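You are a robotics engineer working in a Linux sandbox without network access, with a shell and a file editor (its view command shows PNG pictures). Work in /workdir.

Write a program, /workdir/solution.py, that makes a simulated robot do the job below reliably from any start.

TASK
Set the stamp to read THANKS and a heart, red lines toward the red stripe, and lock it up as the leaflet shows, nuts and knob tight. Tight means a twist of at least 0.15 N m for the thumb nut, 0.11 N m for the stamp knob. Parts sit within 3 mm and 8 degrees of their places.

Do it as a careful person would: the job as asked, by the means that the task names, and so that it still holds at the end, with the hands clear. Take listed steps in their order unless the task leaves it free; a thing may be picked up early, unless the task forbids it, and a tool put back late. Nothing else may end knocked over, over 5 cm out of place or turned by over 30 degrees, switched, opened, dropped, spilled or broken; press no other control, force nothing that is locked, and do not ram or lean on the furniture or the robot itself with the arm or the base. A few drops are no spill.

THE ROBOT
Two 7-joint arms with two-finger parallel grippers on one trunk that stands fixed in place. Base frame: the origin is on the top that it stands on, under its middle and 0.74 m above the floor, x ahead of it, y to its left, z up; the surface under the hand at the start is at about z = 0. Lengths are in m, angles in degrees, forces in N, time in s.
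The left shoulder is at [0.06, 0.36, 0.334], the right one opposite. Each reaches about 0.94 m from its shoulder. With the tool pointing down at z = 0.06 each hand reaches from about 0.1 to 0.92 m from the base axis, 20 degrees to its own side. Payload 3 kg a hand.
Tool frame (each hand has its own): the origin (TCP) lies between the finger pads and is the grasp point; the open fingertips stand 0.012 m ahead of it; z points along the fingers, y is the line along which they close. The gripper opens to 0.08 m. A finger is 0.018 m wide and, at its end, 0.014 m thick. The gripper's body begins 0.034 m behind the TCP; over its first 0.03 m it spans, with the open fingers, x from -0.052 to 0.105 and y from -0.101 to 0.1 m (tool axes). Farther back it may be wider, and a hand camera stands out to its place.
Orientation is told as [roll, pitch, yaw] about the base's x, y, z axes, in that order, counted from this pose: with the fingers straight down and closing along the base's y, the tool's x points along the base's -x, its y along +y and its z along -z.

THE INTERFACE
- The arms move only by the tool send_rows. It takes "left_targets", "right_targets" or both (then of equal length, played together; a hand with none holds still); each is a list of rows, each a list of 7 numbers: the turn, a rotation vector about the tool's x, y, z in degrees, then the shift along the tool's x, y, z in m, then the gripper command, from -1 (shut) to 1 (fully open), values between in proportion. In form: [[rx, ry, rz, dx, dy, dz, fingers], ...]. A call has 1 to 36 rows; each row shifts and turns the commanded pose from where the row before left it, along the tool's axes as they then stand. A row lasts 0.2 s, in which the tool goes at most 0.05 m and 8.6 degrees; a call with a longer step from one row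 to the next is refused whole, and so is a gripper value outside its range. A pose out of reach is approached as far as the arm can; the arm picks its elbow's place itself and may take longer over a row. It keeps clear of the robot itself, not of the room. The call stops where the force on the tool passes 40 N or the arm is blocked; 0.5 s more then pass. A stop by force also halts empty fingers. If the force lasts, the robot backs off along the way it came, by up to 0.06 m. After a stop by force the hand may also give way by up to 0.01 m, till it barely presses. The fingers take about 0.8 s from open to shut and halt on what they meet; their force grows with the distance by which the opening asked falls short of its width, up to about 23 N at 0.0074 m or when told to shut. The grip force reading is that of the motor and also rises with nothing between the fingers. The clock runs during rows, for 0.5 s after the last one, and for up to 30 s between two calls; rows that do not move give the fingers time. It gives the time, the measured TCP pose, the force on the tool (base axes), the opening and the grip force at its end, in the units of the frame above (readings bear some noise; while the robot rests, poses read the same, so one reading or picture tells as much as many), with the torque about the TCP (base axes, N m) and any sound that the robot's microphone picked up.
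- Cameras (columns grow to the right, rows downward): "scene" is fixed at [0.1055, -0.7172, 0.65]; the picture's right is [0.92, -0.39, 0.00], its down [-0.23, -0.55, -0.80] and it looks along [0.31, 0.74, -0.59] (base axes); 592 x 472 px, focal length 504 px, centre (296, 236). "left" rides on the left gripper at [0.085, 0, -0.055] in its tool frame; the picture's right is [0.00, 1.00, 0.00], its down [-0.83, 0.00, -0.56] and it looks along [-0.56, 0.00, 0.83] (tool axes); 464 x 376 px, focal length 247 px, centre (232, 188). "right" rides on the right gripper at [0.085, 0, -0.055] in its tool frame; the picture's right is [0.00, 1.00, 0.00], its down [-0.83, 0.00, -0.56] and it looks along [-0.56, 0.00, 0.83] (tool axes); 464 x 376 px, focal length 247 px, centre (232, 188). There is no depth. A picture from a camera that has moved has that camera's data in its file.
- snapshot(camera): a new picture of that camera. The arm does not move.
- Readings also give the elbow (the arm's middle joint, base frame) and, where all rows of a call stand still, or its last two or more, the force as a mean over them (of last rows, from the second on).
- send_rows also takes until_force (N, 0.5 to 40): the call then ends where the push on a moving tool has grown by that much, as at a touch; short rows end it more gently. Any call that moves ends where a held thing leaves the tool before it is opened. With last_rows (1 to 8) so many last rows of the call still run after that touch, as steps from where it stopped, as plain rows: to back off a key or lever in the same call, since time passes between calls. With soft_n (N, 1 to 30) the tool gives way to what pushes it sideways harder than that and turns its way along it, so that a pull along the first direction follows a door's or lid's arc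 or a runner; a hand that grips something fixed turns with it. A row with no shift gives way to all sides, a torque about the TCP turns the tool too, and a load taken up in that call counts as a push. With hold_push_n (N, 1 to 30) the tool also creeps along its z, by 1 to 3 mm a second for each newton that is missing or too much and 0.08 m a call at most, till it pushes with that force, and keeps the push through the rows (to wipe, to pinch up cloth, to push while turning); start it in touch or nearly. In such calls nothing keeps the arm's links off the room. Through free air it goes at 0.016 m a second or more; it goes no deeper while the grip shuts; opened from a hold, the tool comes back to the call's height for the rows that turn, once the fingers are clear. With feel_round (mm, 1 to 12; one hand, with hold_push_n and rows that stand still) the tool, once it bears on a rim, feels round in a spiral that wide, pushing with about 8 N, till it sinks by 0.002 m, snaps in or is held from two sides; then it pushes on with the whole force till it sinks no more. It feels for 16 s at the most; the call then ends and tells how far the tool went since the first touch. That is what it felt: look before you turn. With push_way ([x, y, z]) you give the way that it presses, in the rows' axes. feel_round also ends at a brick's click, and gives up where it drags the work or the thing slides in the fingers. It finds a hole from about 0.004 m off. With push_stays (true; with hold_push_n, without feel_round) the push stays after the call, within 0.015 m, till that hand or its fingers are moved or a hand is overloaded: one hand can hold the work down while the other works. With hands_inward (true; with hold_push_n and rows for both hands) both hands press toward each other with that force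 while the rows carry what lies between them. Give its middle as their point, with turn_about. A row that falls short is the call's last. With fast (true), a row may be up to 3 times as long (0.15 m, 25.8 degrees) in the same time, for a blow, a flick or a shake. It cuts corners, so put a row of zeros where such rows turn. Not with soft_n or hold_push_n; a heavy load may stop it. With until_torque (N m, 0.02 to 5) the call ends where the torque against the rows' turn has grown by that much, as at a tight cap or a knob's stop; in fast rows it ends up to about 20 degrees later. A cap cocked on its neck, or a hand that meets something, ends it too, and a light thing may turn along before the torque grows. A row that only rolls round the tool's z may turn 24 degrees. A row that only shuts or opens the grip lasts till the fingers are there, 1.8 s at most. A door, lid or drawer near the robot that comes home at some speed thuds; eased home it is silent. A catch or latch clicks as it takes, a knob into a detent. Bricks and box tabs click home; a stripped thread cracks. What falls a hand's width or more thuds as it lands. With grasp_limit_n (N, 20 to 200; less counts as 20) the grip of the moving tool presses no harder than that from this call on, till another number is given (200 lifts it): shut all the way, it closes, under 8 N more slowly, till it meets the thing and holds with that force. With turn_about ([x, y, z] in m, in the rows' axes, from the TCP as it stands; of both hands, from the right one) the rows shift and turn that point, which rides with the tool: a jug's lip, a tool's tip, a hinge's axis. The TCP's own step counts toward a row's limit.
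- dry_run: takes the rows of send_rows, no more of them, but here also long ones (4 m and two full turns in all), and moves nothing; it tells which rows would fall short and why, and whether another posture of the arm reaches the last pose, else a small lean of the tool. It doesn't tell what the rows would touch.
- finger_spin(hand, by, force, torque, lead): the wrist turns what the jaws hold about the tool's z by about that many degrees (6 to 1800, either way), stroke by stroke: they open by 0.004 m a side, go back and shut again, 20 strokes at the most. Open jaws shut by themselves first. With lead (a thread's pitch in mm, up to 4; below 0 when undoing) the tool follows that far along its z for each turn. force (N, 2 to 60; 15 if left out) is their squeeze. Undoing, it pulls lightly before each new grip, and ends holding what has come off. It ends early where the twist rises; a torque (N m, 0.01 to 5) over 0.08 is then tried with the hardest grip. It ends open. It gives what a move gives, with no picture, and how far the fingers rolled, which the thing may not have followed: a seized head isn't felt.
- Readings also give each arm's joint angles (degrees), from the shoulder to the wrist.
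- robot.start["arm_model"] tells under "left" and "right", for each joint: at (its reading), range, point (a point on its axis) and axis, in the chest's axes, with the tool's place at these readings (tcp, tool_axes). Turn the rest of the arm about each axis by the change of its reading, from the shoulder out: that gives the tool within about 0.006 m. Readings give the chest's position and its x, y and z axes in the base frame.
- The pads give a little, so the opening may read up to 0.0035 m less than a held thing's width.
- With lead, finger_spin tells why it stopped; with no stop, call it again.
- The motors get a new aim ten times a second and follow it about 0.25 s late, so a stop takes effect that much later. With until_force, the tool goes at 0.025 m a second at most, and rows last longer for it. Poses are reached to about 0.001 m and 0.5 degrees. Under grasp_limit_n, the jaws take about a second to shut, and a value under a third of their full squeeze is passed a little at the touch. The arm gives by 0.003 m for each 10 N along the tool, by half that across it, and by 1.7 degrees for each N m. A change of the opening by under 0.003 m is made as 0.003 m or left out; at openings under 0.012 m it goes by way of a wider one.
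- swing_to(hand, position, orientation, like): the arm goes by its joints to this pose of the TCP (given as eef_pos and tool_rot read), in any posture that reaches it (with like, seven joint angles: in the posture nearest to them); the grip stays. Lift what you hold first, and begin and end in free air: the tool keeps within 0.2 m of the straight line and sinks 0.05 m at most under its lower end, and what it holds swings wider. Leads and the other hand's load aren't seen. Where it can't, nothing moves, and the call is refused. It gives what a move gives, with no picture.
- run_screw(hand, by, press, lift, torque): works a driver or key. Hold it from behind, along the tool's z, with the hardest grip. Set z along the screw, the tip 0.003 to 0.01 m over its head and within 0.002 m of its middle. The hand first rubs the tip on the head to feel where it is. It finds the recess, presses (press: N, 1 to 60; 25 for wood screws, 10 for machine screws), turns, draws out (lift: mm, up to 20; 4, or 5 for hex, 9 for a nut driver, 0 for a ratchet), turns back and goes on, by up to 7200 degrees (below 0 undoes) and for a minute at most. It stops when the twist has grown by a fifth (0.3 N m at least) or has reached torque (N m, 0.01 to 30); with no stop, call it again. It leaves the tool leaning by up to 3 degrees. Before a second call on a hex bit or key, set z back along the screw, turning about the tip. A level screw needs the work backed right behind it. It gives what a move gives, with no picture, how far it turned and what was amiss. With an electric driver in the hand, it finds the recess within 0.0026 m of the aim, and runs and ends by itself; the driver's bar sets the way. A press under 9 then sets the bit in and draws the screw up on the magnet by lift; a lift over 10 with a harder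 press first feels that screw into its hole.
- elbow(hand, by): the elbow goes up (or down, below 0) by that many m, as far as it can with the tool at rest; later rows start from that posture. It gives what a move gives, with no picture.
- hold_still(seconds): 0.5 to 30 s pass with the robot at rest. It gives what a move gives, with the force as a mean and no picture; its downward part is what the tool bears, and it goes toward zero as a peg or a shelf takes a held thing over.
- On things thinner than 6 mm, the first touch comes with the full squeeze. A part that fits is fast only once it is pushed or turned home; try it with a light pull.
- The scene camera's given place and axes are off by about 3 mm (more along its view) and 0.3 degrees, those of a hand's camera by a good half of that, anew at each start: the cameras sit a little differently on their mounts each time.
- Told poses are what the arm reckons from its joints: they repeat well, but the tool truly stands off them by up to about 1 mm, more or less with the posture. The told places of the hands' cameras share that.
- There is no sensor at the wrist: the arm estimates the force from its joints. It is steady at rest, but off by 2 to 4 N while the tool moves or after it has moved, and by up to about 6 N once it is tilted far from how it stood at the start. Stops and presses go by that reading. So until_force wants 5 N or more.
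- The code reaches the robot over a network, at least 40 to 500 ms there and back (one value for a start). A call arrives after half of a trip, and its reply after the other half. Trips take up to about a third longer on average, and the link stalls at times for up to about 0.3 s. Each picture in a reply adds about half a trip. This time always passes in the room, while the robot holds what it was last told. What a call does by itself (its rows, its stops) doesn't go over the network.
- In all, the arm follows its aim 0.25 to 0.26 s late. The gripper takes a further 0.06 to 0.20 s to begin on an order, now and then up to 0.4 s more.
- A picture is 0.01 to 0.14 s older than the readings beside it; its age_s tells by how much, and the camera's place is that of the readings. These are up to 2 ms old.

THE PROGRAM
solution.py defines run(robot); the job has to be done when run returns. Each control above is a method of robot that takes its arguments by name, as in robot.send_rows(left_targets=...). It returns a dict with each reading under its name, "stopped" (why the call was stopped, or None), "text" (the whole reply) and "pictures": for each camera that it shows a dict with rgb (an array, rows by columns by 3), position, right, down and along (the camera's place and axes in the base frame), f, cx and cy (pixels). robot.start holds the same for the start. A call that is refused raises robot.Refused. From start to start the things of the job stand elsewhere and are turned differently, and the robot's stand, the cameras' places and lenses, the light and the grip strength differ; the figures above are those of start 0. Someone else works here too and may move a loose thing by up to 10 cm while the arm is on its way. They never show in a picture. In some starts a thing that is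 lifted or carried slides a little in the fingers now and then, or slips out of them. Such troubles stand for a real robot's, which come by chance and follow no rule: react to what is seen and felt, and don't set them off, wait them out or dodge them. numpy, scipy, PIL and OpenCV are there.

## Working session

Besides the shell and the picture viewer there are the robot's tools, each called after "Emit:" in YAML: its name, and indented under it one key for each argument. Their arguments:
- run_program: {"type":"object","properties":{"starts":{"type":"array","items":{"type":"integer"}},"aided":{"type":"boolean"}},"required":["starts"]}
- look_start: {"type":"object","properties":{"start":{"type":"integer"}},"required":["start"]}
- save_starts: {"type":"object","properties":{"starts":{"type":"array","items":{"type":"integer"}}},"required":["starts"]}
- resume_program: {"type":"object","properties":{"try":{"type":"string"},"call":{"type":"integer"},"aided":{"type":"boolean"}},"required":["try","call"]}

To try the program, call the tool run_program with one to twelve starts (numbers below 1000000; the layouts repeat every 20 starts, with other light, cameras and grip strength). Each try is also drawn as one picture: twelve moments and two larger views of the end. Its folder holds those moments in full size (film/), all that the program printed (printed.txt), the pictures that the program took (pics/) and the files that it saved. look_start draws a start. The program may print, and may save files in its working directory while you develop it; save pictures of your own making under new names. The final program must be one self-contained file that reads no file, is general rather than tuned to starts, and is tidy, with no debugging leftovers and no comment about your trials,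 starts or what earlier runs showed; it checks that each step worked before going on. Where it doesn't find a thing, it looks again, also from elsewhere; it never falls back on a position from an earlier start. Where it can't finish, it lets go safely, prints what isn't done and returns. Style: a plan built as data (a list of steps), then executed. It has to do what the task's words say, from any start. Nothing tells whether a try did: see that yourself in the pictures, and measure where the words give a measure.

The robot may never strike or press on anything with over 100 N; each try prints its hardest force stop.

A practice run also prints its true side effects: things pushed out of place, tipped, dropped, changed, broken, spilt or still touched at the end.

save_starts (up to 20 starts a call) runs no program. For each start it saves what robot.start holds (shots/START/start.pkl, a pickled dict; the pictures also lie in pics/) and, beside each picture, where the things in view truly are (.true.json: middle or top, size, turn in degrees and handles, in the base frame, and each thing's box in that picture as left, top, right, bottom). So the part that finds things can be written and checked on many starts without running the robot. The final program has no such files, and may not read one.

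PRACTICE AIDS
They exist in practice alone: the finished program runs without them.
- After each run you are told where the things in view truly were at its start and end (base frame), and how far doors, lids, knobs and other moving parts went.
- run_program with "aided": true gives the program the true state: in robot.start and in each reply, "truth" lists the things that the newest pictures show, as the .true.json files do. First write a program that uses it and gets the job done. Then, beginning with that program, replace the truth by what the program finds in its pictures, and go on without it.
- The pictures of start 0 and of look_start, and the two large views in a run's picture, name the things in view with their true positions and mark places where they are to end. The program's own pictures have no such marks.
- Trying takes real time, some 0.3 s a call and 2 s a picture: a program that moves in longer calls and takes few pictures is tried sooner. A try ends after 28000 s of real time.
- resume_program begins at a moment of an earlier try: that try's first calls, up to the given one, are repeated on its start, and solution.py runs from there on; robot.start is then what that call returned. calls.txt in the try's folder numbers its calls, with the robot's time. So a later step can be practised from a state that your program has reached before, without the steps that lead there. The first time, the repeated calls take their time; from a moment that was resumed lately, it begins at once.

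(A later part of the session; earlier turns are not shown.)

Emit:
run_program:
  starts: [220,221,222,223,224,225,226,227,228,229,230,231]

```text
start 220: the program ran to its end; ended at 1043 s after 339 calls; force stops 0; side effects: none; picture: runs/044_start220/film.png
truly, at the start (base frame, m): letter k block middle [0.409, 0.352, 0.021], turned -124.0 degrees; heart block middle [0.293, 0.149, 0.021], turned 91.0 degrees; letter a block middle [0.244, 0.28, 0.021], turned -72.0 degrees; letter s block middle [0.287, 0.031, 0.021], turned 21.0 degrees; letter t block middle [0.491, 0.211, 0.021], turned 7.0 degrees; letter n block middle [0.322, 0.367, 0.021], turned -148.0 degrees; letter h block middle [0.393, 0.267, 0.021], turned 133.0 degrees; locking plate middle [0.422, -0.222, 0.021], turned -117.0 degrees; thumb nut middle [0.353, -0.09, 0.013], turned 102.0 degrees; thumb nut middle [0.501, -0.27, 0.013], turned 41.0 degrees; stamp knob middle [0.327, -0.352, 0.021], turned -38.0 degrees; stamp leaflet middle [0.643, 0.01, 0.133], turned -90.0 degrees; stamp frame middle [0.403, 0.01, 0.029], turned -90.0 degrees; letter e block middle [0.458, 0.191, 0.021], turned -90.0 degrees; stamp parts board middle [0.373, 0.01, 0.008], turned -90.0 degrees; letter r block middle [0.318, 0.315, 0.021], turned 0.0 degrees
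truly, at the end (base frame, m): letter k block middle [0.402, -0.012, 0.021], turned -90.0 degrees; heart block middle [0.402, -0.054, 0.021], turned -90.0 degrees; letter a block middle [0.403, 0.03, 0.021], turned -90.0 degrees; letter s block middle [0.402, -0.033, 0.021], turned -90.0 degrees; letter t block middle [0.403, 0.072, 0.021], turned -90.0 degrees; letter n block middle [0.402, 0.009, 0.021], turned -90.0 degrees; letter h block middle [0.403, 0.051, 0.021], turned -90.0 degrees; locking plate middle [0.403, 0.01, 0.044], turned -91.0 degrees; thumb nut middle [0.404, 0.097, 0.049], turned 81.0 degrees; thumb nut middle [0.402, -0.079, 0.049], turned 17.0 degrees; stamp knob middle [0.403, 0.01, 0.066], turned 118.0 degrees; teal stitched napkin middle [0.336, 0.602, 0.001], its own corners [[0.468, 0.48, 0.001], [0.459, 0.724, 0.002], [0.212, 0.718, 0.001], [0.221, 0.474, 0.003]], 100% lying open; letter r block middle [0.318, 0.315, 0.021], turned 0.0 degrees
done: set the T block
done: set the H block
done: set the A block
done: set the N block
done: set the K block
done: set the S block
done: set the heart block
done: lay the plate over the studs
done: tighten the left thumb nut
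done: tighten the right thumb nut
done: tighten the knob

start 221: the program ran to its end; ended at 1217 s after 433 calls; force stops 0; side effects: none; picture: runs/044_start221/film.png
truly, at the start (base frame, m): letter k block middle [0.288, 0.146, 0.021], turned -100.0 degrees; heart block middle [0.26, 0.02, 0.021], turned 122.0 degrees; letter a block middle [0.328, 0.404, 0.015], turned -180.0 degrees; letter s block middle [0.192, -0.013, 0.021], turned -11.0 degrees; letter t block middle [0.313, 0.235, 0.021], turned 60.0 degrees; letter n block middle [0.297, 0.024, 0.021], turned 18.0 degrees; letter h block middle [0.183, 0.05, 0.021], turned -63.0 degrees; locking plate middle [0.372, -0.225, 0.02], turned -89.0 degrees; thumb nut middle [0.447, -0.248, 0.013], turned -129.0 degrees; thumb nut middle [0.299, -0.189, 0.013], turned -179.0 degrees; stamp knob middle [0.312, -0.313, 0.021], turned 132.0 degrees; stamp leaflet middle [0.593, 0.01, 0.133], turned -90.0 degrees; letter e block middle [0.408, 0.191, 0.021], turned -90.0 degrees; letter r block middle [0.268, 0.315, 0.021], turned 0.0 degrees; stamp frame middle [0.353, 0.01, 0.029], turned -90.0 degrees; stamp parts board middle [0.323, 0.01, 0.008], turned -90.0 degrees
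truly, at the end (base frame, m): letter k block middle [0.353, -0.01, 0.021], turned -90.0 degrees; heart block middle [0.353, -0.053, 0.021], turned -90.0 degrees; letter a block middle [0.353, 0.032, 0.021], turned -90.0 degrees; letter s block middle [0.353, -0.031, 0.021], turned -90.0 degrees; letter t block middle [0.353, 0.074, 0.021], turned -90.0 degrees; letter n block middle [0.353, 0.011, 0.021], turned -90.0 degrees; letter h block middle [0.352, 0.053, 0.021], turned -90.0 degrees; locking plate middle [0.353, 0.011, 0.044], turned -90.0 degrees; thumb nut middle [0.353, 0.099, 0.049], turned -150.0 degrees; thumb nut middle [0.352, -0.077, 0.049], turned 160.0 degrees; stamp knob middle [0.353, 0.011, 0.066], turned 111.0 degrees; teal stitched napkin middle [0.286, 0.602, 0.001], its own corners [[0.418, 0.48, 0.001], [0.409, 0.724, 0.002], [0.163, 0.718, 0.001], [0.171, 0.474, 0.003]], 100% lying open
done: set the T block
done: set the H block
done: set the A block
done: set the N block
done: set the K block
done: set the S block
set the heart block: the block does not sit as it should
done: set the heart block
done: lay the plate over the studs
tighten the left thumb nut: the left hand did not arrive: stopped in row 5 (left hand): the held thing left the tool; the commanded pose is now the measured one
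done: tighten the left thumb nut
done: tighten the right thumb nut
done: tighten the knob

start 222: the program ran to its end; ended at 1069 s after 343 calls; force stops 0; side effects: none; picture: runs/044_start222/film.png
truly, at the start (base frame, m): letter k block middle [0.33, 0.317, 0.021], turned -47.0 degrees; heart block middle [0.3, 0.072, 0.021], turned 146.0 degrees; letter a block middle [0.247, -0.001, 0.021], turned -106.0 degrees; letter s block middle [0.28, -0.094, 0.021], turned -133.0 degrees; letter t block middle [0.441, -0.01, 0.021], turned 131.0 degrees; letter n block middle [0.385, 0.276, 0.021], turned 7.0 degrees; letter h block middle [0.199, 0.199, 0.021], turned 69.0 degrees; locking plate middle [0.295, -0.282, 0.014], turned 14.0 degrees; thumb nut middle [0.291, -0.17, 0.013], turned 108.0 degrees; thumb nut middle [0.481, -0.339, 0.013], turned -65.0 degrees; stamp knob middle [0.26, -0.439, 0.015], turned -133.0 degrees; letter e block middle [0.408, 0.141, 0.021], turned -90.0 degrees; stamp leaflet middle [0.602, -0.04, 0.133], turned -90.0 degrees; letter r block middle [0.268, 0.265, 0.021], turned 0.0 degrees; stamp frame middle [0.353, -0.04, 0.029], turned -90.0 degrees
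truly, at the end (base frame, m): letter k block middle [0.353, -0.06, 0.021], turned -89.0 degrees; heart block middle [0.353, -0.103, 0.021], turned -90.0 degrees; letter a block middle [0.353, -0.018, 0.021], turned -90.0 degrees; letter s block middle [0.353, -0.081, 0.021], turned -89.0 degrees; letter t block middle [0.352, 0.024, 0.021], turned -90.0 degrees; letter n block middle [0.353, -0.039, 0.021], turned -90.0 degrees; letter h block middle [0.352, 0.002, 0.021], turned -89.0 degrees; locking plate middle [0.352, -0.04, 0.044], turned -90.0 degrees; thumb nut middle [0.352, 0.049, 0.049], turned 89.0 degrees; thumb nut middle [0.353, -0.127, 0.049], turned -179.0 degrees; stamp knob middle [0.352, -0.04, 0.066], turned 116.0 degrees; teal stitched napkin middle [0.286, 0.552, 0.001], its own corners [[0.418, 0.43, 0.001], [0.409, 0.674, 0.002], [0.163, 0.668, 0.001], [0.171, 0.424, 0.003]], 100% lying open
done: set the T block
done: set the H block
done: set the A block
done: set the N block
done: set the K block
done: set the S block
done: set the heart block
done: lay the plate over the studs
done: tighten the left thumb nut
done: tighten the right thumb nut
done: tighten the knob

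start 223: the program ran to its end; ended at 1444 s after 474 calls; force stops 0; side effects: none; picture: runs/044_start223/film.png
truly, at the start (base frame, m): letter k block middle [0.172, 0.142, 0.021], turned 4.0 degrees; heart block middle [0.302, 0.243, 0.021], turned -107.0 degrees; letter a block middle [0.201, 0.073, 0.021], turned 176.0 degrees; letter s block middle [0.256, 0.056, 0.021], turned 119.0 degrees; letter t block middle [0.407, -0.045, 0.021], turned 71.0 degrees; letter n block middle [0.323, 0.186, 0.021], turned 131.0 degrees; letter h block middle [0.248, 0.114, 0.021], turned -38.0 degrees; locking plate middle [0.377, -0.294, 0.02], turned -112.0 degrees; thumb nut middle [0.332, -0.434, 0.007], turned -148.0 degrees; thumb nut middle [0.292, -0.171, 0.013], turned 39.0 degrees; stamp knob middle [0.281, -0.343, 0.021], turned -151.0 degrees; stamp leaflet middle [0.593, -0.04, 0.133], turned -90.0 degrees; letter e block middle [0.408, 0.141, 0.021], turned -90.0 degrees
truly, at the end (base frame, m): letter k block middle [0.352, -0.06, 0.021], turned -90.0 degrees; heart block middle [0.352, -0.102, 0.021], turned -90.0 degrees; letter a block middle [0.352, -0.019, 0.021], turned -90.0 degrees; letter s block middle [0.352, -0.082, 0.021], turned -90.0 degrees; letter t block middle [0.353, 0.023, 0.021], turned -90.0 degrees; letter n block middle [0.352, -0.04, 0.021], turned -90.0 degrees; letter h block middle [0.352, 0.002, 0.021], turned -90.0 degrees; locking plate middle [0.353, -0.039, 0.044], turned -90.0 degrees; thumb nut middle [0.353, -0.127, 0.049], turned -170.0 degrees; thumb nut middle [0.353, 0.049, 0.049], turned 18.0 degrees; stamp knob middle [0.353, -0.039, 0.066], turned -153.0 degrees; teal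 stitched napkin middle [0.286, 0.552, 0.001], its own corners [[0.418, 0.43, 0.001], [0.409, 0.674, 0.002], [0.162, 0.668, 0.001], [0.171, 0.424, 0.003]], 100% lying open
set the T block: the right arm did not arrive: stopped (right hand): the held thing left the tool; the commanded pose is now the measured one
done: set the T block
done: set the H block
done: set the A block
done: set the N block
done: set the K block
done: set the S block
done: set the heart block
done: lay the plate over the studs
done: tighten the left thumb nut
done: tighten the right thumb nut
done: tighten the knob

start 224: the program ran to its end; ended at 1175 s after 357 calls; force stops 0; side effects: none; picture: runs/044_start224/film.png
truly, at the start (base frame, m): letter k block middle [0.412, 0.338, 0.021], turned -75.0 degrees; heart block middle [0.212, 0.219, 0.021], turned -142.0 degrees; letter a block middle [0.289, 0.339, 0.021], turned -38.0 degrees; letter s block middle [0.294, 0.083, 0.021], turned 24.0 degrees; letter t block middle [0.461, -0.028, 0.021], turned -152.0 degrees; letter n block middle [0.198, 0.035, 0.021], turned -98.0 degrees; letter h block middle [0.172, -0.025, 0.021], turned 80.0 degrees; locking plate middle [0.428, -0.338, 0.022], turned 34.0 degrees; thumb nut middle [0.278, -0.225, 0.013], turned -90.0 degrees; thumb nut middle [0.298, -0.294, 0.013], turned -12.0 degrees; stamp knob middle [0.278, -0.355, 0.028], turned -90.0 degrees; stamp leaflet middle [0.593, -0.04, 0.133], turned -90.0 degrees; stamp frame middle [0.353, -0.04, 0.029], turned -90.0 degrees; letter e block middle [0.408, 0.141, 0.021], turned -90.0 degrees; stamp parts board middle [0.323, -0.04, 0.008], turned -90.0 degrees; letter r block middle [0.268, 0.265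, 0.021], turned 0.0 degrees
truly, at the end (base frame, m): letter k block middle [0.352, -0.06, 0.021], turned -90.0 degrees; heart block middle [0.352, -0.102, 0.021], turned -90.0 degrees; letter a block middle [0.353, -0.018, 0.021], turned -90.0 degrees; letter s block middle [0.352, -0.081, 0.021], turned -90.0 degrees; letter t block middle [0.353, 0.024, 0.021], turned -90.0 degrees; letter n block middle [0.353, -0.039, 0.021], turned -90.0 degrees; letter h block middle [0.353, 0.003, 0.021], turned -90.0 degrees; locking plate middle [0.353, -0.04, 0.044], turned 90.0 degrees; thumb nut middle [0.353, 0.049, 0.049], turned -112.0 degrees; thumb nut middle [0.352, -0.127, 0.049], turned -34.0 degrees; stamp knob middle [0.353, -0.04, 0.066], turned -180.0 degrees; teal stitched napkin middle [0.286, 0.552, 0.001], its own corners [[0.418, 0.43, 0.001], [0.409, 0.674, 0.002], [0.163, 0.668, 0.001], [0.171, 0.424, 0.003]], 100% lying open
done: set the T block
done: set the H block
done: set the A block
done: set the N block
done: set the K block
done: set the S block
done: set the heart block
done: lay the plate over the studs
done: tighten the left thumb nut
done: tighten the right thumb nut
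done: tighten the knob

start 225: the program ran to its end; ended at 1077 s after 354 calls; force stops 0; side effects: none; picture: runs/044_start225/film.png
truly, at the start (base frame, m): letter k block middle [0.25, 0.315, 0.021], turned -178.0 degrees; heart block middle [0.426, 0.343, 0.021], turned -17.0 degrees; letter a block middle [0.333, 0.255, 0.021], turned 62.0 degrees; letter s block middle [0.251, 0.036, 0.021], turned 145.0 degrees; letter t block middle [0.436, 0.231, 0.021], turned 5.0 degrees; letter n block middle [0.34, -0.012, 0.021], turned 0.0 degrees; letter h block middle [0.254, 0.22, 0.021], turned 103.0 degrees; locking plate middle [0.33, -0.15, 0.014], turned 1.0 degrees; thumb nut middle [0.382, -0.283, 0.013], turned 10.0 degrees; thumb nut middle [0.539, -0.249, 0.011], turned -86.0 degrees; stamp knob middle [0.343, -0.078, 0.021], turned 137.0 degrees; stamp leaflet middle [0.643, 0.01, 0.133], turned -90.0 degrees; letter e block middle [0.458, 0.191, 0.021], turned -90.0 degrees; letter r block middle [0.318, 0.315, 0.021], turned 0.0 degrees; stamp frame middle [0.403, 0.01, 0.029], turned -90.0 degrees; stamp parts board middle [0.373, 0.01, 0.008], turned -90.0 degrees
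truly, at the end (base frame, m): letter k block middle [0.403, -0.01, 0.021], turned -90.0 degrees; heart block middle [0.403, -0.053, 0.021], turned -90.0 degrees; letter a block middle [0.403, 0.032, 0.021], turned -90.0 degrees; letter s block middle [0.403, -0.032, 0.021], turned -90.0 degrees; letter t block middle [0.403, 0.074, 0.021], turned -90.0 degrees; letter n block middle [0.403, 0.011, 0.021], turned -90.0 degrees; letter h block middle [0.403, 0.053, 0.021], turned -90.0 degrees; locking plate middle [0.403, 0.011, 0.044], turned -90.0 degrees; thumb nut middle [0.403, -0.077, 0.049], turned -11.0 degrees; thumb nut middle [0.402, 0.099, 0.049], turned 4.0 degrees; stamp knob middle [0.403, 0.011, 0.066], turned -156.0 degrees; teal stitched napkin middle [0.336, 0.602, 0.001], its own corners [[0.468, 0.48, 0.001], [0.459, 0.724, 0.002], [0.213, 0.718, 0.001], [0.221, 0.474, 0.003]], 100% lying open; letter r block middle [0.318, 0.315, 0.021], turned 0.0 degrees
done: set the T block
done: set the H block
done: set the A block
done: set the N block
done: set the K block
done: set the S block
done: set the heart block
done: lay the plate over the studs
done: tighten the left thumb nut
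done: tighten the right thumb nut
done: tighten the knob

start 226: the program ran to its end; ended at 1020 s after 334 calls; force stops 0; side effects: none; picture: runs/044_start226/film.png
truly, at the start (base frame, m): letter k block middle [0.191, 0.083, 0.021], turned -87.0 degrees; heart block middle [0.371, 0.193, 0.021], turned 29.0 degrees; letter a block middle [0.29, 0.122, 0.021], turned -74.0 degrees; letter s block middle [0.21, -0.066, 0.021], turned 176.0 degrees; letter t block middle [0.422, 0.009, 0.021], turned -149.0 degrees; letter n block middle [0.197, 0.199, 0.021], turned 81.0 degrees; letter h block middle [0.301, 0.371, 0.015], turned -61.0 degrees; locking plate middle [0.429, -0.374, 0.014], turned -110.0 degrees; thumb nut middle [0.315, -0.302, 0.013], turned -2.0 degrees; thumb nut middle [0.275, -0.243, 0.013], turned -38.0 degrees; stamp knob middle [0.329, -0.37, 0.021], turned -118.0 degrees; stamp leaflet middle [0.593, -0.04, 0.133], turned -90.0 degrees; stamp frame middle [0.353, -0.04, 0.029], turned -90.0 degrees; letter e block middle [0.408, 0.141, 0.021], turned -90.0 degrees; stamp parts board middle [0.323, -0.04, 0.008], turned -90.0 degrees; letter r block middle [0.268, 0.265, 0.021], turned 0.0 degrees
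truly, at the end (base frame, m): letter k block middle [0.353, -0.06, 0.021], turned -90.0 degrees; heart block middle [0.353, -0.102, 0.021], turned -90.0 degrees; letter a block middle [0.353, -0.018, 0.021], turned -91.0 degrees; letter s block middle [0.353, -0.081, 0.021], turned -90.0 degrees; letter t block middle [0.353, 0.024, 0.021], turned -91.0 degrees; letter n block middle [0.353, -0.039, 0.021], turned -91.0 degrees; letter h block middle [0.353, 0.003, 0.021], turned -91.0 degrees; locking plate middle [0.353, -0.04, 0.044], turned -91.0 degrees; thumb nut middle [0.352, -0.127, 0.049], turned -23.0 degrees; thumb nut middle [0.354, 0.049, 0.049], turned -58.0 degrees; stamp knob middle [0.353, -0.04, 0.066], turned 71.0 degrees; teal stitched napkin middle [0.286, 0.552, 0.001], its own corners [[0.418, 0.43, 0.001], [0.409, 0.674, 0.002], [0.162, 0.668, 0.001], [0.171, 0.424, 0.003]], 100% lying open
done: set the T block
done: set the H block
done: set the A block
done: set the N block
done: set the K block
done: set the S block
done: set the heart block
done: lay the plate over the studs
done: tighten the left thumb nut
done: tighten the right thumb nut
done: tighten the knob

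start 227: the program ran to its end; ended at 1097 s after 334 calls; force stops 0; side effects: none; picture: runs/044_start227/film.png
truly, at the start (base frame, m): letter k block middle [0.357, 0.338, 0.021], turned 106.0 degrees; heart block middle [0.314, 0.279, 0.021], turned 158.0 degrees; letter a block middle [0.269, 0.124, 0.021], turned -133.0 degrees; letter s block middle [0.192, -0.043, 0.021], turned -6.0 degrees; letter t block middle [0.446, 0.152, 0.021], turned 157.0 degrees; letter n block middle [0.244, 0.082, 0.021], turned -66.0 degrees; letter h block middle [0.303, -0.016, 0.021], turned 69.0 degrees; locking plate middle [0.398, -0.235, 0.024], turned -90.0 degrees; thumb nut middle [0.35, -0.355, 0.013], turned 136.0 degrees; thumb nut middle [0.307, -0.32, 0.013], turned -86.0 degrees; stamp knob middle [0.341, -0.237, 0.021], turned -87.0 degrees; letter e block middle [0.408, 0.191, 0.021], turned -90.0 degrees; stamp leaflet middle [0.593, 0.01, 0.133], turned -90.0 degrees; letter r block middle [0.268, 0.315, 0.021], turned 0.0 degrees; stamp frame middle [0.353, 0.01, 0.029], turned -90.0 degrees
truly, at the end (base frame, m): heart block middle [0.352, -0.052, 0.021], turned -90.0 degrees; letter a block middle [0.352, 0.032, 0.021], turned -90.0 degrees; letter s block middle [0.352, -0.031, 0.021], turned -90.0 degrees; letter t block middle [0.352, 0.074, 0.021], turned -90.0 degrees; letter n block middle [0.352, 0.011, 0.021], turned -90.0 degrees; letter h block middle [0.352, 0.053, 0.021], turned -90.0 degrees; locking plate middle [0.353, 0.011, 0.044], turned -90.0 degrees; thumb nut middle [0.353, -0.077, 0.049], turned 116.0 degrees; thumb nut middle [0.352, 0.099, 0.049], turned -106.0 degrees; stamp knob middle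 [0.353, 0.011, 0.066], turned 115.0 degrees
done: set the T block
done: set the H block
done: set the A block
done: set the N block
done: set the K block
done: set the S block
done: set the heart block
done: lay the plate over the studs
done: tighten the left thumb nut
done: tighten the right thumb nut
done: tighten the knob

start 228: the program ran to its end; ended at 1327 s after 450 calls; force stops 0; side effects: none; picture: runs/044_start228/film.png
truly, at the start (base frame, m): letter k block middle [0.271, 0.277, 0.021], turned -46.0 degrees; heart block middle [0.237, 0.346, 0.021], turned -96.0 degrees; letter a block middle [0.245, 0.417, 0.021], turned -100.0 degrees; letter s block middle [0.219, 0.105, 0.021], turned 74.0 degrees; letter t block middle [0.472, 0.212, 0.021], turned -76.0 degrees; letter n block middle [0.281, 0.314, 0.021], turned 0.0 degrees; letter h block middle [0.253, 0.194, 0.021], turned 134.0 degrees; locking plate middle [0.405, -0.279, 0.012], turned -179.0 degrees; thumb nut middle [0.49, -0.125, 0.013], turned 20.0 degrees; thumb nut middle [0.398, -0.209, 0.013], turned 144.0 degrees; stamp knob middle [0.501, -0.18, 0.021], turned 130.0 degrees; letter e block middle [0.458, 0.291, 0.021], turned -90.0 degrees; letter r block middle [0.318, 0.415, 0.021], turned 0.0 degrees; stamp leaflet middle [0.643, 0.11, 0.133], turned -90.0 degrees; stamp frame middle [0.403, 0.11, 0.029], turned -90.0 degrees; stamp parts board middle [0.373, 0.11, 0.008], turned -90.0 degrees
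truly, at the end (base frame, m): letter k block middle [0.403, 0.088, 0.021], turned -90.0 degrees; heart block middle [0.403, 0.046, 0.021], turned -90.0 degrees; letter a block middle [0.403, 0.13, 0.021], turned -91.0 degrees; letter s block middle [0.403, 0.067, 0.021], turned -91.0 degrees; letter t block middle [0.403, 0.172, 0.021], turned -91.0 degrees; letter h block middle [0.403, 0.151, 0.021], turned -91.0 degrees; locking plate middle [0.403, 0.109, 0.044], turned 90.0 degrees; thumb nut middle [0.404, 0.197, 0.049], turned 0.0 degrees; thumb nut middle [0.402, 0.021, 0.049], turned 122.0 degrees; stamp knob middle [0.403, 0.109, 0.066], turned 114.0 degrees; teal stitched napkin middle [0.336, 0.702, 0.001], its own corners [[0.468, 0.58, 0.001], [0.459, 0.824, 0.002], [0.213, 0.818, 0.001], [0.221, 0.574, 0.003]], 100% lying open; letter r block middle [0.318, 0.415, 0.021], turned 0.0 degrees
done: set the T block
done: set the H block
done: set the A block
done: set the N block
done: set the K block
set the S block: the right hand did not arrive: stopped in row 9 (right hand): the held thing left the tool; the commanded pose is now the measured one
done: set the S block
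done: set the heart block
done: lay the plate over the studs
done: tighten the left thumb nut
done: tighten the right thumb nut
done: tighten the knob

start 229: the program ran to its end; ended at 1760 s after 616 calls; force stops 0; side effects: none; picture: runs/044_start229/film.png
truly, at the start (base frame, m): letter k block middle [0.368, 0.518, 0.009], turned 33.0 degrees; heart block middle [0.333, 0.529, 0.009], turned 130.0 degrees; letter a block middle [0.461, 0.426, 0.021], turned 47.0 degrees; letter s block middle [0.454, 0.5, 0.015], turned -144.0 degrees; letter t block middle [0.477, 0.176, 0.021], turned -77.0 degrees; letter n block middle [0.258, 0.163, 0.021], turned 51.0 degrees; letter h block middle [0.27, 0.037, 0.021], turned -11.0 degrees; locking plate middle [0.323, -0.126, 0.014], turned -4.0 degrees; thumb nut middle [0.328, 0.005, 0.013], turned -118.0 degrees; thumb nut middle [0.377, -0.275, 0.01], turned -53.0 degrees; stamp knob middle [0.507, -0.208, 0.021], turned -137.0 degrees; stamp leaflet middle [0.643, 0.11, 0.133], turned -90.0 degrees; letter r block middle [0.318, 0.415, 0.021], turned 0.0 degrees; letter e block middle [0.458, 0.291, 0.021], turned -90.0 degrees; teal stitched napkin middle [0.336, 0.702, 0.001], its own corners [[0.468, 0.58, 0.001], [0.459, 0.824, 0.002], [0.212, 0.818, 0.001], [0.221, 0.574, 0.003]], 100% lying open; stamp frame middle [0.403, 0.11, 0.029], turned -90.0 degrees
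truly, at the end (base frame, m): letter k block middle [0.403, 0.088, 0.021], turned -90.0 degrees; heart block middle [0.404, 0.046, 0.021], turned -90.0 degrees; letter a block middle [0.403, 0.13, 0.021], turned -90.0 degrees; letter s block middle [0.403, 0.067, 0.021], turned -90.0 degrees; letter t block middle [0.403, 0.172, 0.021], turned -90.0 degrees; letter n block middle [0.403, 0.109, 0.021], turned -90.0 degrees; letter h block middle [0.403, 0.151, 0.021], turned -90.0 degrees; locking plate middle [0.404, 0.109, 0.044], turned -90.0 degrees; thumb nut middle [0.403, 0.197, 0.049], turned -137.0 degrees; thumb nut middle [0.404, 0.021, 0.049], turned 2.0 degrees; stamp knob middle [0.404, 0.109, 0.066], turned 72.0 degrees; teal stitched napkin middle [0.336, 0.702, 0.001], its own corners [[0.468, 0.58, 0.001], [0.459, 0.824, 0.002], [0.212, 0.818, 0.001], [0.221, 0.574, 0.003]], 100% lying open; letter r block middle [0.318, 0.415, 0.021], turned 0.0 degrees
done: set the T block
set the H block: the block is no longer where it was
set the H block: the left arm did not arrive: stopped (left hand): the held thing left the tool; the commanded pose is now the measured one
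done: set the H block
done: set the A block
done: set the N block
set the K block: the left arm did not arrive: stopped (left hand): the held thing left the tool; the commanded pose is now the measured one
done: set the K block
done: set the S block
done: set the heart block
done: lay the plate over the studs
done: tighten the left thumb nut
done: tighten the right thumb nut
done: tighten the knob

start 230: the program ran to its end; ended at 427 s after 183 calls; force stops 0; side effects: none; picture: runs/044_start230/film.png
truly, at the start (base frame, m): letter k block middle [0.378, 0.271, 0.021], turned 70.0 degrees; heart block middle [0.331, 0.17, 0.021], turned 63.0 degrees; letter a block middle [0.283, 0.241, 0.021], turned -60.0 degrees; letter s block middle [0.308, 0.12, 0.021], turned 146.0 degrees; letter t block middle [0.5, 0.04, 0.021], turned 160.0 degrees; letter n block middle [0.276, 0.301, 0.021], turned 10.0 degrees; letter h block middle [0.385, 0.382, 0.021], turned 162.0 degrees; locking plate middle [0.448, -0.235, 0.024], turned -90.0 degrees; thumb nut middle [0.325, -0.158, 0.013], turned -119.0 degrees; thumb nut middle [0.422, -0.368, 0.013], turned 7.0 degrees; stamp knob middle [0.358, -0.228, 0.021], turned 67.0 degrees; stamp leaflet middle [0.644, 0.025, 0.133], turned -90.0 degrees; letter r block middle [0.318, 0.315, 0.021], turned 0.0 degrees; letter e block middle [0.458, 0.191, 0.021], turned -90.0 degrees; teal stitched napkin middle [0.336, 0.602, 0.001], its own corners [[0.468, 0.48, 0.001], [0.459, 0.724, 0.002], [0.212, 0.718, 0.001], [0.221, 0.474, 0.003]], 100% lying open; stamp frame middle [0.403, 0.01, 0.029], turned -90.0 degrees
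truly, at the end (base frame, m): letter k block middle [0.378, 0.271, 0.021], turned 70.0 degrees; heart block middle [0.331, 0.17, 0.021], turned 63.0 degrees; letter a block middle [0.283, 0.241, 0.021], turned -60.0 degrees; letter s block middle [0.308, 0.12, 0.021], turned 146.0 degrees; letter t block middle [0.404, 0.074, 0.021], turned -90.0 degrees; letter n block middle [0.276, 0.301, 0.021], turned 10.0 degrees; letter h block middle [0.421, 0.097, 0.035], turned -77.0 degrees; locking plate middle [0.448, -0.235, 0.024], turned -90.0 degrees; thumb nut middle [0.325, -0.158, 0.013], turned -119.0 degrees; thumb nut middle [0.422, -0.368, 0.013], turned 7.0 degrees; stamp knob middle [0.358, -0.228, 0.021], turned 67.0 degrees; teal stitched napkin middle [0.336, 0.602, 0.001], its own corners [[0.468, 0.48, 0.001], [0.459, 0.724, 0.002], [0.212, 0.718, 0.001], [0.221, 0.474, 0.003]], 100% lying open; letter r block middle [0.318, 0.315, 0.021], turned 0.0 degrees
done: set the T block
set the H block: the left arm did not arrive: stopped (left hand): the held thing left the tool; the commanded pose is now the measured one
stopped: no block for it is to be found
not done: set the H block; set the A block; set the N block; set the K block; set the S block; set the heart block; lay the plate over the studs; tighten the left thumb nut; tighten the right thumb nut; tighten the knob

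start 231: the program ran to its end; ended at 1208 s after 429 calls; force stops 0; side effects: none; picture: runs/044_start231/film.png
truly, at the start (base frame, m): letter k block middle [0.216, 0.223, 0.021], turned -134.0 degrees; heart block middle [0.226, -0.051, 0.021], turned 14.0 degrees; letter a block middle [0.305, 0.099, 0.021], turned -152.0 degrees; letter s block middle [0.41, 0.316, 0.021], turned 154.0 degrees; letter t block middle [0.426, -0.056, 0.021], turned -9.0 degrees; letter n block middle [0.302, 0.167, 0.021], turned 6.0 degrees; letter h block middle [0.392, 0.228, 0.021], turned 14.0 degrees; locking plate middle [0.43, -0.372, 0.014], turned -145.0 degrees; thumb nut middle [0.308, -0.241, 0.013], turned -14.0 degrees; thumb nut middle [0.336, -0.328, 0.013], turned 35.0 degrees; stamp knob middle [0.274, -0.403, 0.021], turned -121.0 degrees; stamp leaflet middle [0.597, -0.035, 0.133], turned -89.0 degrees; letter e block middle [0.408, 0.141, 0.021], turned -90.0 degrees; stamp frame middle [0.353, -0.04, 0.029], turned -90.0 degrees; letter r block middle [0.268, 0.265, 0.021], turned 0.0 degrees; stamp parts board middle [0.323, -0.04, 0.008], turned -90.0 degrees
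truly, at the end (base frame, m): letter k block middle [0.352, -0.06, 0.021], turned -90.0 degrees; heart block middle [0.352, -0.102, 0.021], turned -90.0 degrees; letter a block middle [0.352, -0.018, 0.021], turned -89.0 degrees; letter s block middle [0.352, -0.081, 0.021], turned -89.0 degrees; letter t block middle [0.352, 0.024, 0.021], turned -90.0 degrees; letter n block middle [0.352, -0.039, 0.021], turned -90.0 degrees; letter h block middle [0.352, 0.003, 0.021], turned -90.0 degrees; locking plate middle [0.352, -0.039, 0.044], turned -90.0 degrees; thumb nut middle [0.352, 0.049, 0.049], turned -35.0 degrees; thumb nut middle [0.352, -0.127, 0.049], turned 12.0 degrees; stamp knob middle [0.352, -0.039, 0.066], turned 63.0 degrees; teal stitched napkin middle [0.286, 0.552, 0.001], its own corners [[0.418, 0.43, 0.001], [0.409, 0.674, 0.002], [0.162, 0.668, 0.001], [0.171, 0.424, 0.003]], 100% lying open
done: set the T block
done: set the H block
done: set the A block
done: set the N block
done: set the K block
done: set the S block
done: set the heart block
done: lay the plate over the studs
done: tighten the left thumb nut
done: tighten the right thumb nut
tighten the knob: the fingers do not get down to the knob: stopped in row 9 (left hand): the force on the tool changed by as much as was asked; the commanded pose now lies on the row's line, as far along as the tool got
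done: tighten the knob
```

```bash
cd /workdir; cmp solution.py /tmp/solution_044.py && echo same; ls src dev; wc -l src/*; ls runs/044_start230 runs/044_start230/pics | head -100; tail -30 runs/044_start230/printed.txt
```

```text
same
dev:
base0.py
base1.py
build.py
d1.pkl
d2.pkl
data.py
dig.py
ed.py
kin0.py
l1
l2
labels.pkl
mont.py
patches.pkl
plan0.py
pv.py
rec.py
recon.py
replay.py
seg.sh
shim.py
state.py
t_bench.py
t_cams.py
t_cand.py
t_col.py
t_det.py
t_det2.py
t_err.py
t_feel.py
t_fix.py
t_flip.py
t_flip2.py
t_foot.py
t_foot2.py
t_frame.py
t_geom.py
t_hold.py
t_hold2.py
t_hold3.py
t_hold4.py
t_k49.py
t_kin.py
t_knob.py
t_knob2.py
t_label.py
t_label0.py
t_label2.py
t_label3.py
t_lying.py
t_mat.py
t_mc.py
t_mc2.py
t_mount.py
t_one.py
t_plan1.py
t_plan2.py
t_plan3.py
t_plate0.py
t_ref.py
t_ref2.py
t_ref3.py
t_ref4.py
t_ref5.py
t_ref6.py
t_ref7.py
t_refuse.py
t_refuse2.py
t_refuse5.py
t_ring.py
t_ring2.py
t_seat.py
t_slide.py
t_spin.py
t_swing.py
t_told.py
t_up2.py
t_upside.py
t_way.py
track.py
x_common.py
x_data.py
x_log.py
x_mech.py
x_nut.py
x_probe.py
x_rest.py
x_stage.py
x_swing.py

src:
a_head.py
b_geometry.py
c_kinematics.py
d_arm.py
e_shapes.py
f_view.py
g_labels.py
h_bench.py
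i_plan.py
j_grips.py
k_job.py
   18 src/a_head.py
  158 src/b_geometry.py
  107 src/c_kinematics.py
  255 src/d_arm.py
  164 src/e_shapes.py
  210 src/f_view.py
   62 src/g_labels.py
  302 src/h_bench.py
   28 src/i_plan.py
  299 src/j_grips.py
  398 src/k_job.py
 2001 total
runs/044_start230:
calls.txt
film
film.png
pics
printed.txt
solution.py

runs/044_start230/pics:
000_left.json
000_left.png
000_right.json
000_right.png
000_scene.json
000_scene.png
012_left.json
012_left.png
015_left.json
015_left.png
017_left.json
017_left.png
020_left.json
020_left.png
022_left.json
022_left.png
025_left.json
025_left.png
028_left.json
028_left.png
031_left.json
031_left.png
034_left.json
034_left.png
036_left.json
036_left.png
039_left.json
039_left.png
042_left.json
042_left.png
049_right.json
049_right.png
056_right.json
056_right.png
058_right.json
058_right.png
062_right.json
062_right.png
065_right.json
065_right.png
073_right.json
073_right.png
076_right.json
076_right.png
083_left.json
083_left.png
089_left.json
089_left.png
091_left.json
091_left.png
095_left.json
095_left.png
105_left.json
105_left.png
107_left.json
107_left.png
113_left.json
113_left.png
115_left.json
115_left.png
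122_left.json
122_left.png
125_left.json
125_left.png
127_left.json
127_left.png
130_left.json
130_left.png
132_left.json
132_left.png
134_left.json
134_left.png
137_left.json
137_left.png
139_left.json
139_left.png
141_left.json
141_left.png
144_left.json
144_left.png
147_left.json
147_left.png
150_left.json
150_left.png
152_left.json
152_left.png
154_left.json
154_left.png
157_left.json
157_left.png
159_left.json
done: set the T block
set the H block: the left arm did not arrive: stopped (left hand): the held thing left the tool; the commanded pose is now the measured one
stopped: no block for it is to be found
not done: set the H block; set the A block; set the N block; set the K block; set the S block; set the heart block; lay the plate over the studs; tighten the left thumb nut; tighten the right thumb nut; tighten the knob
```

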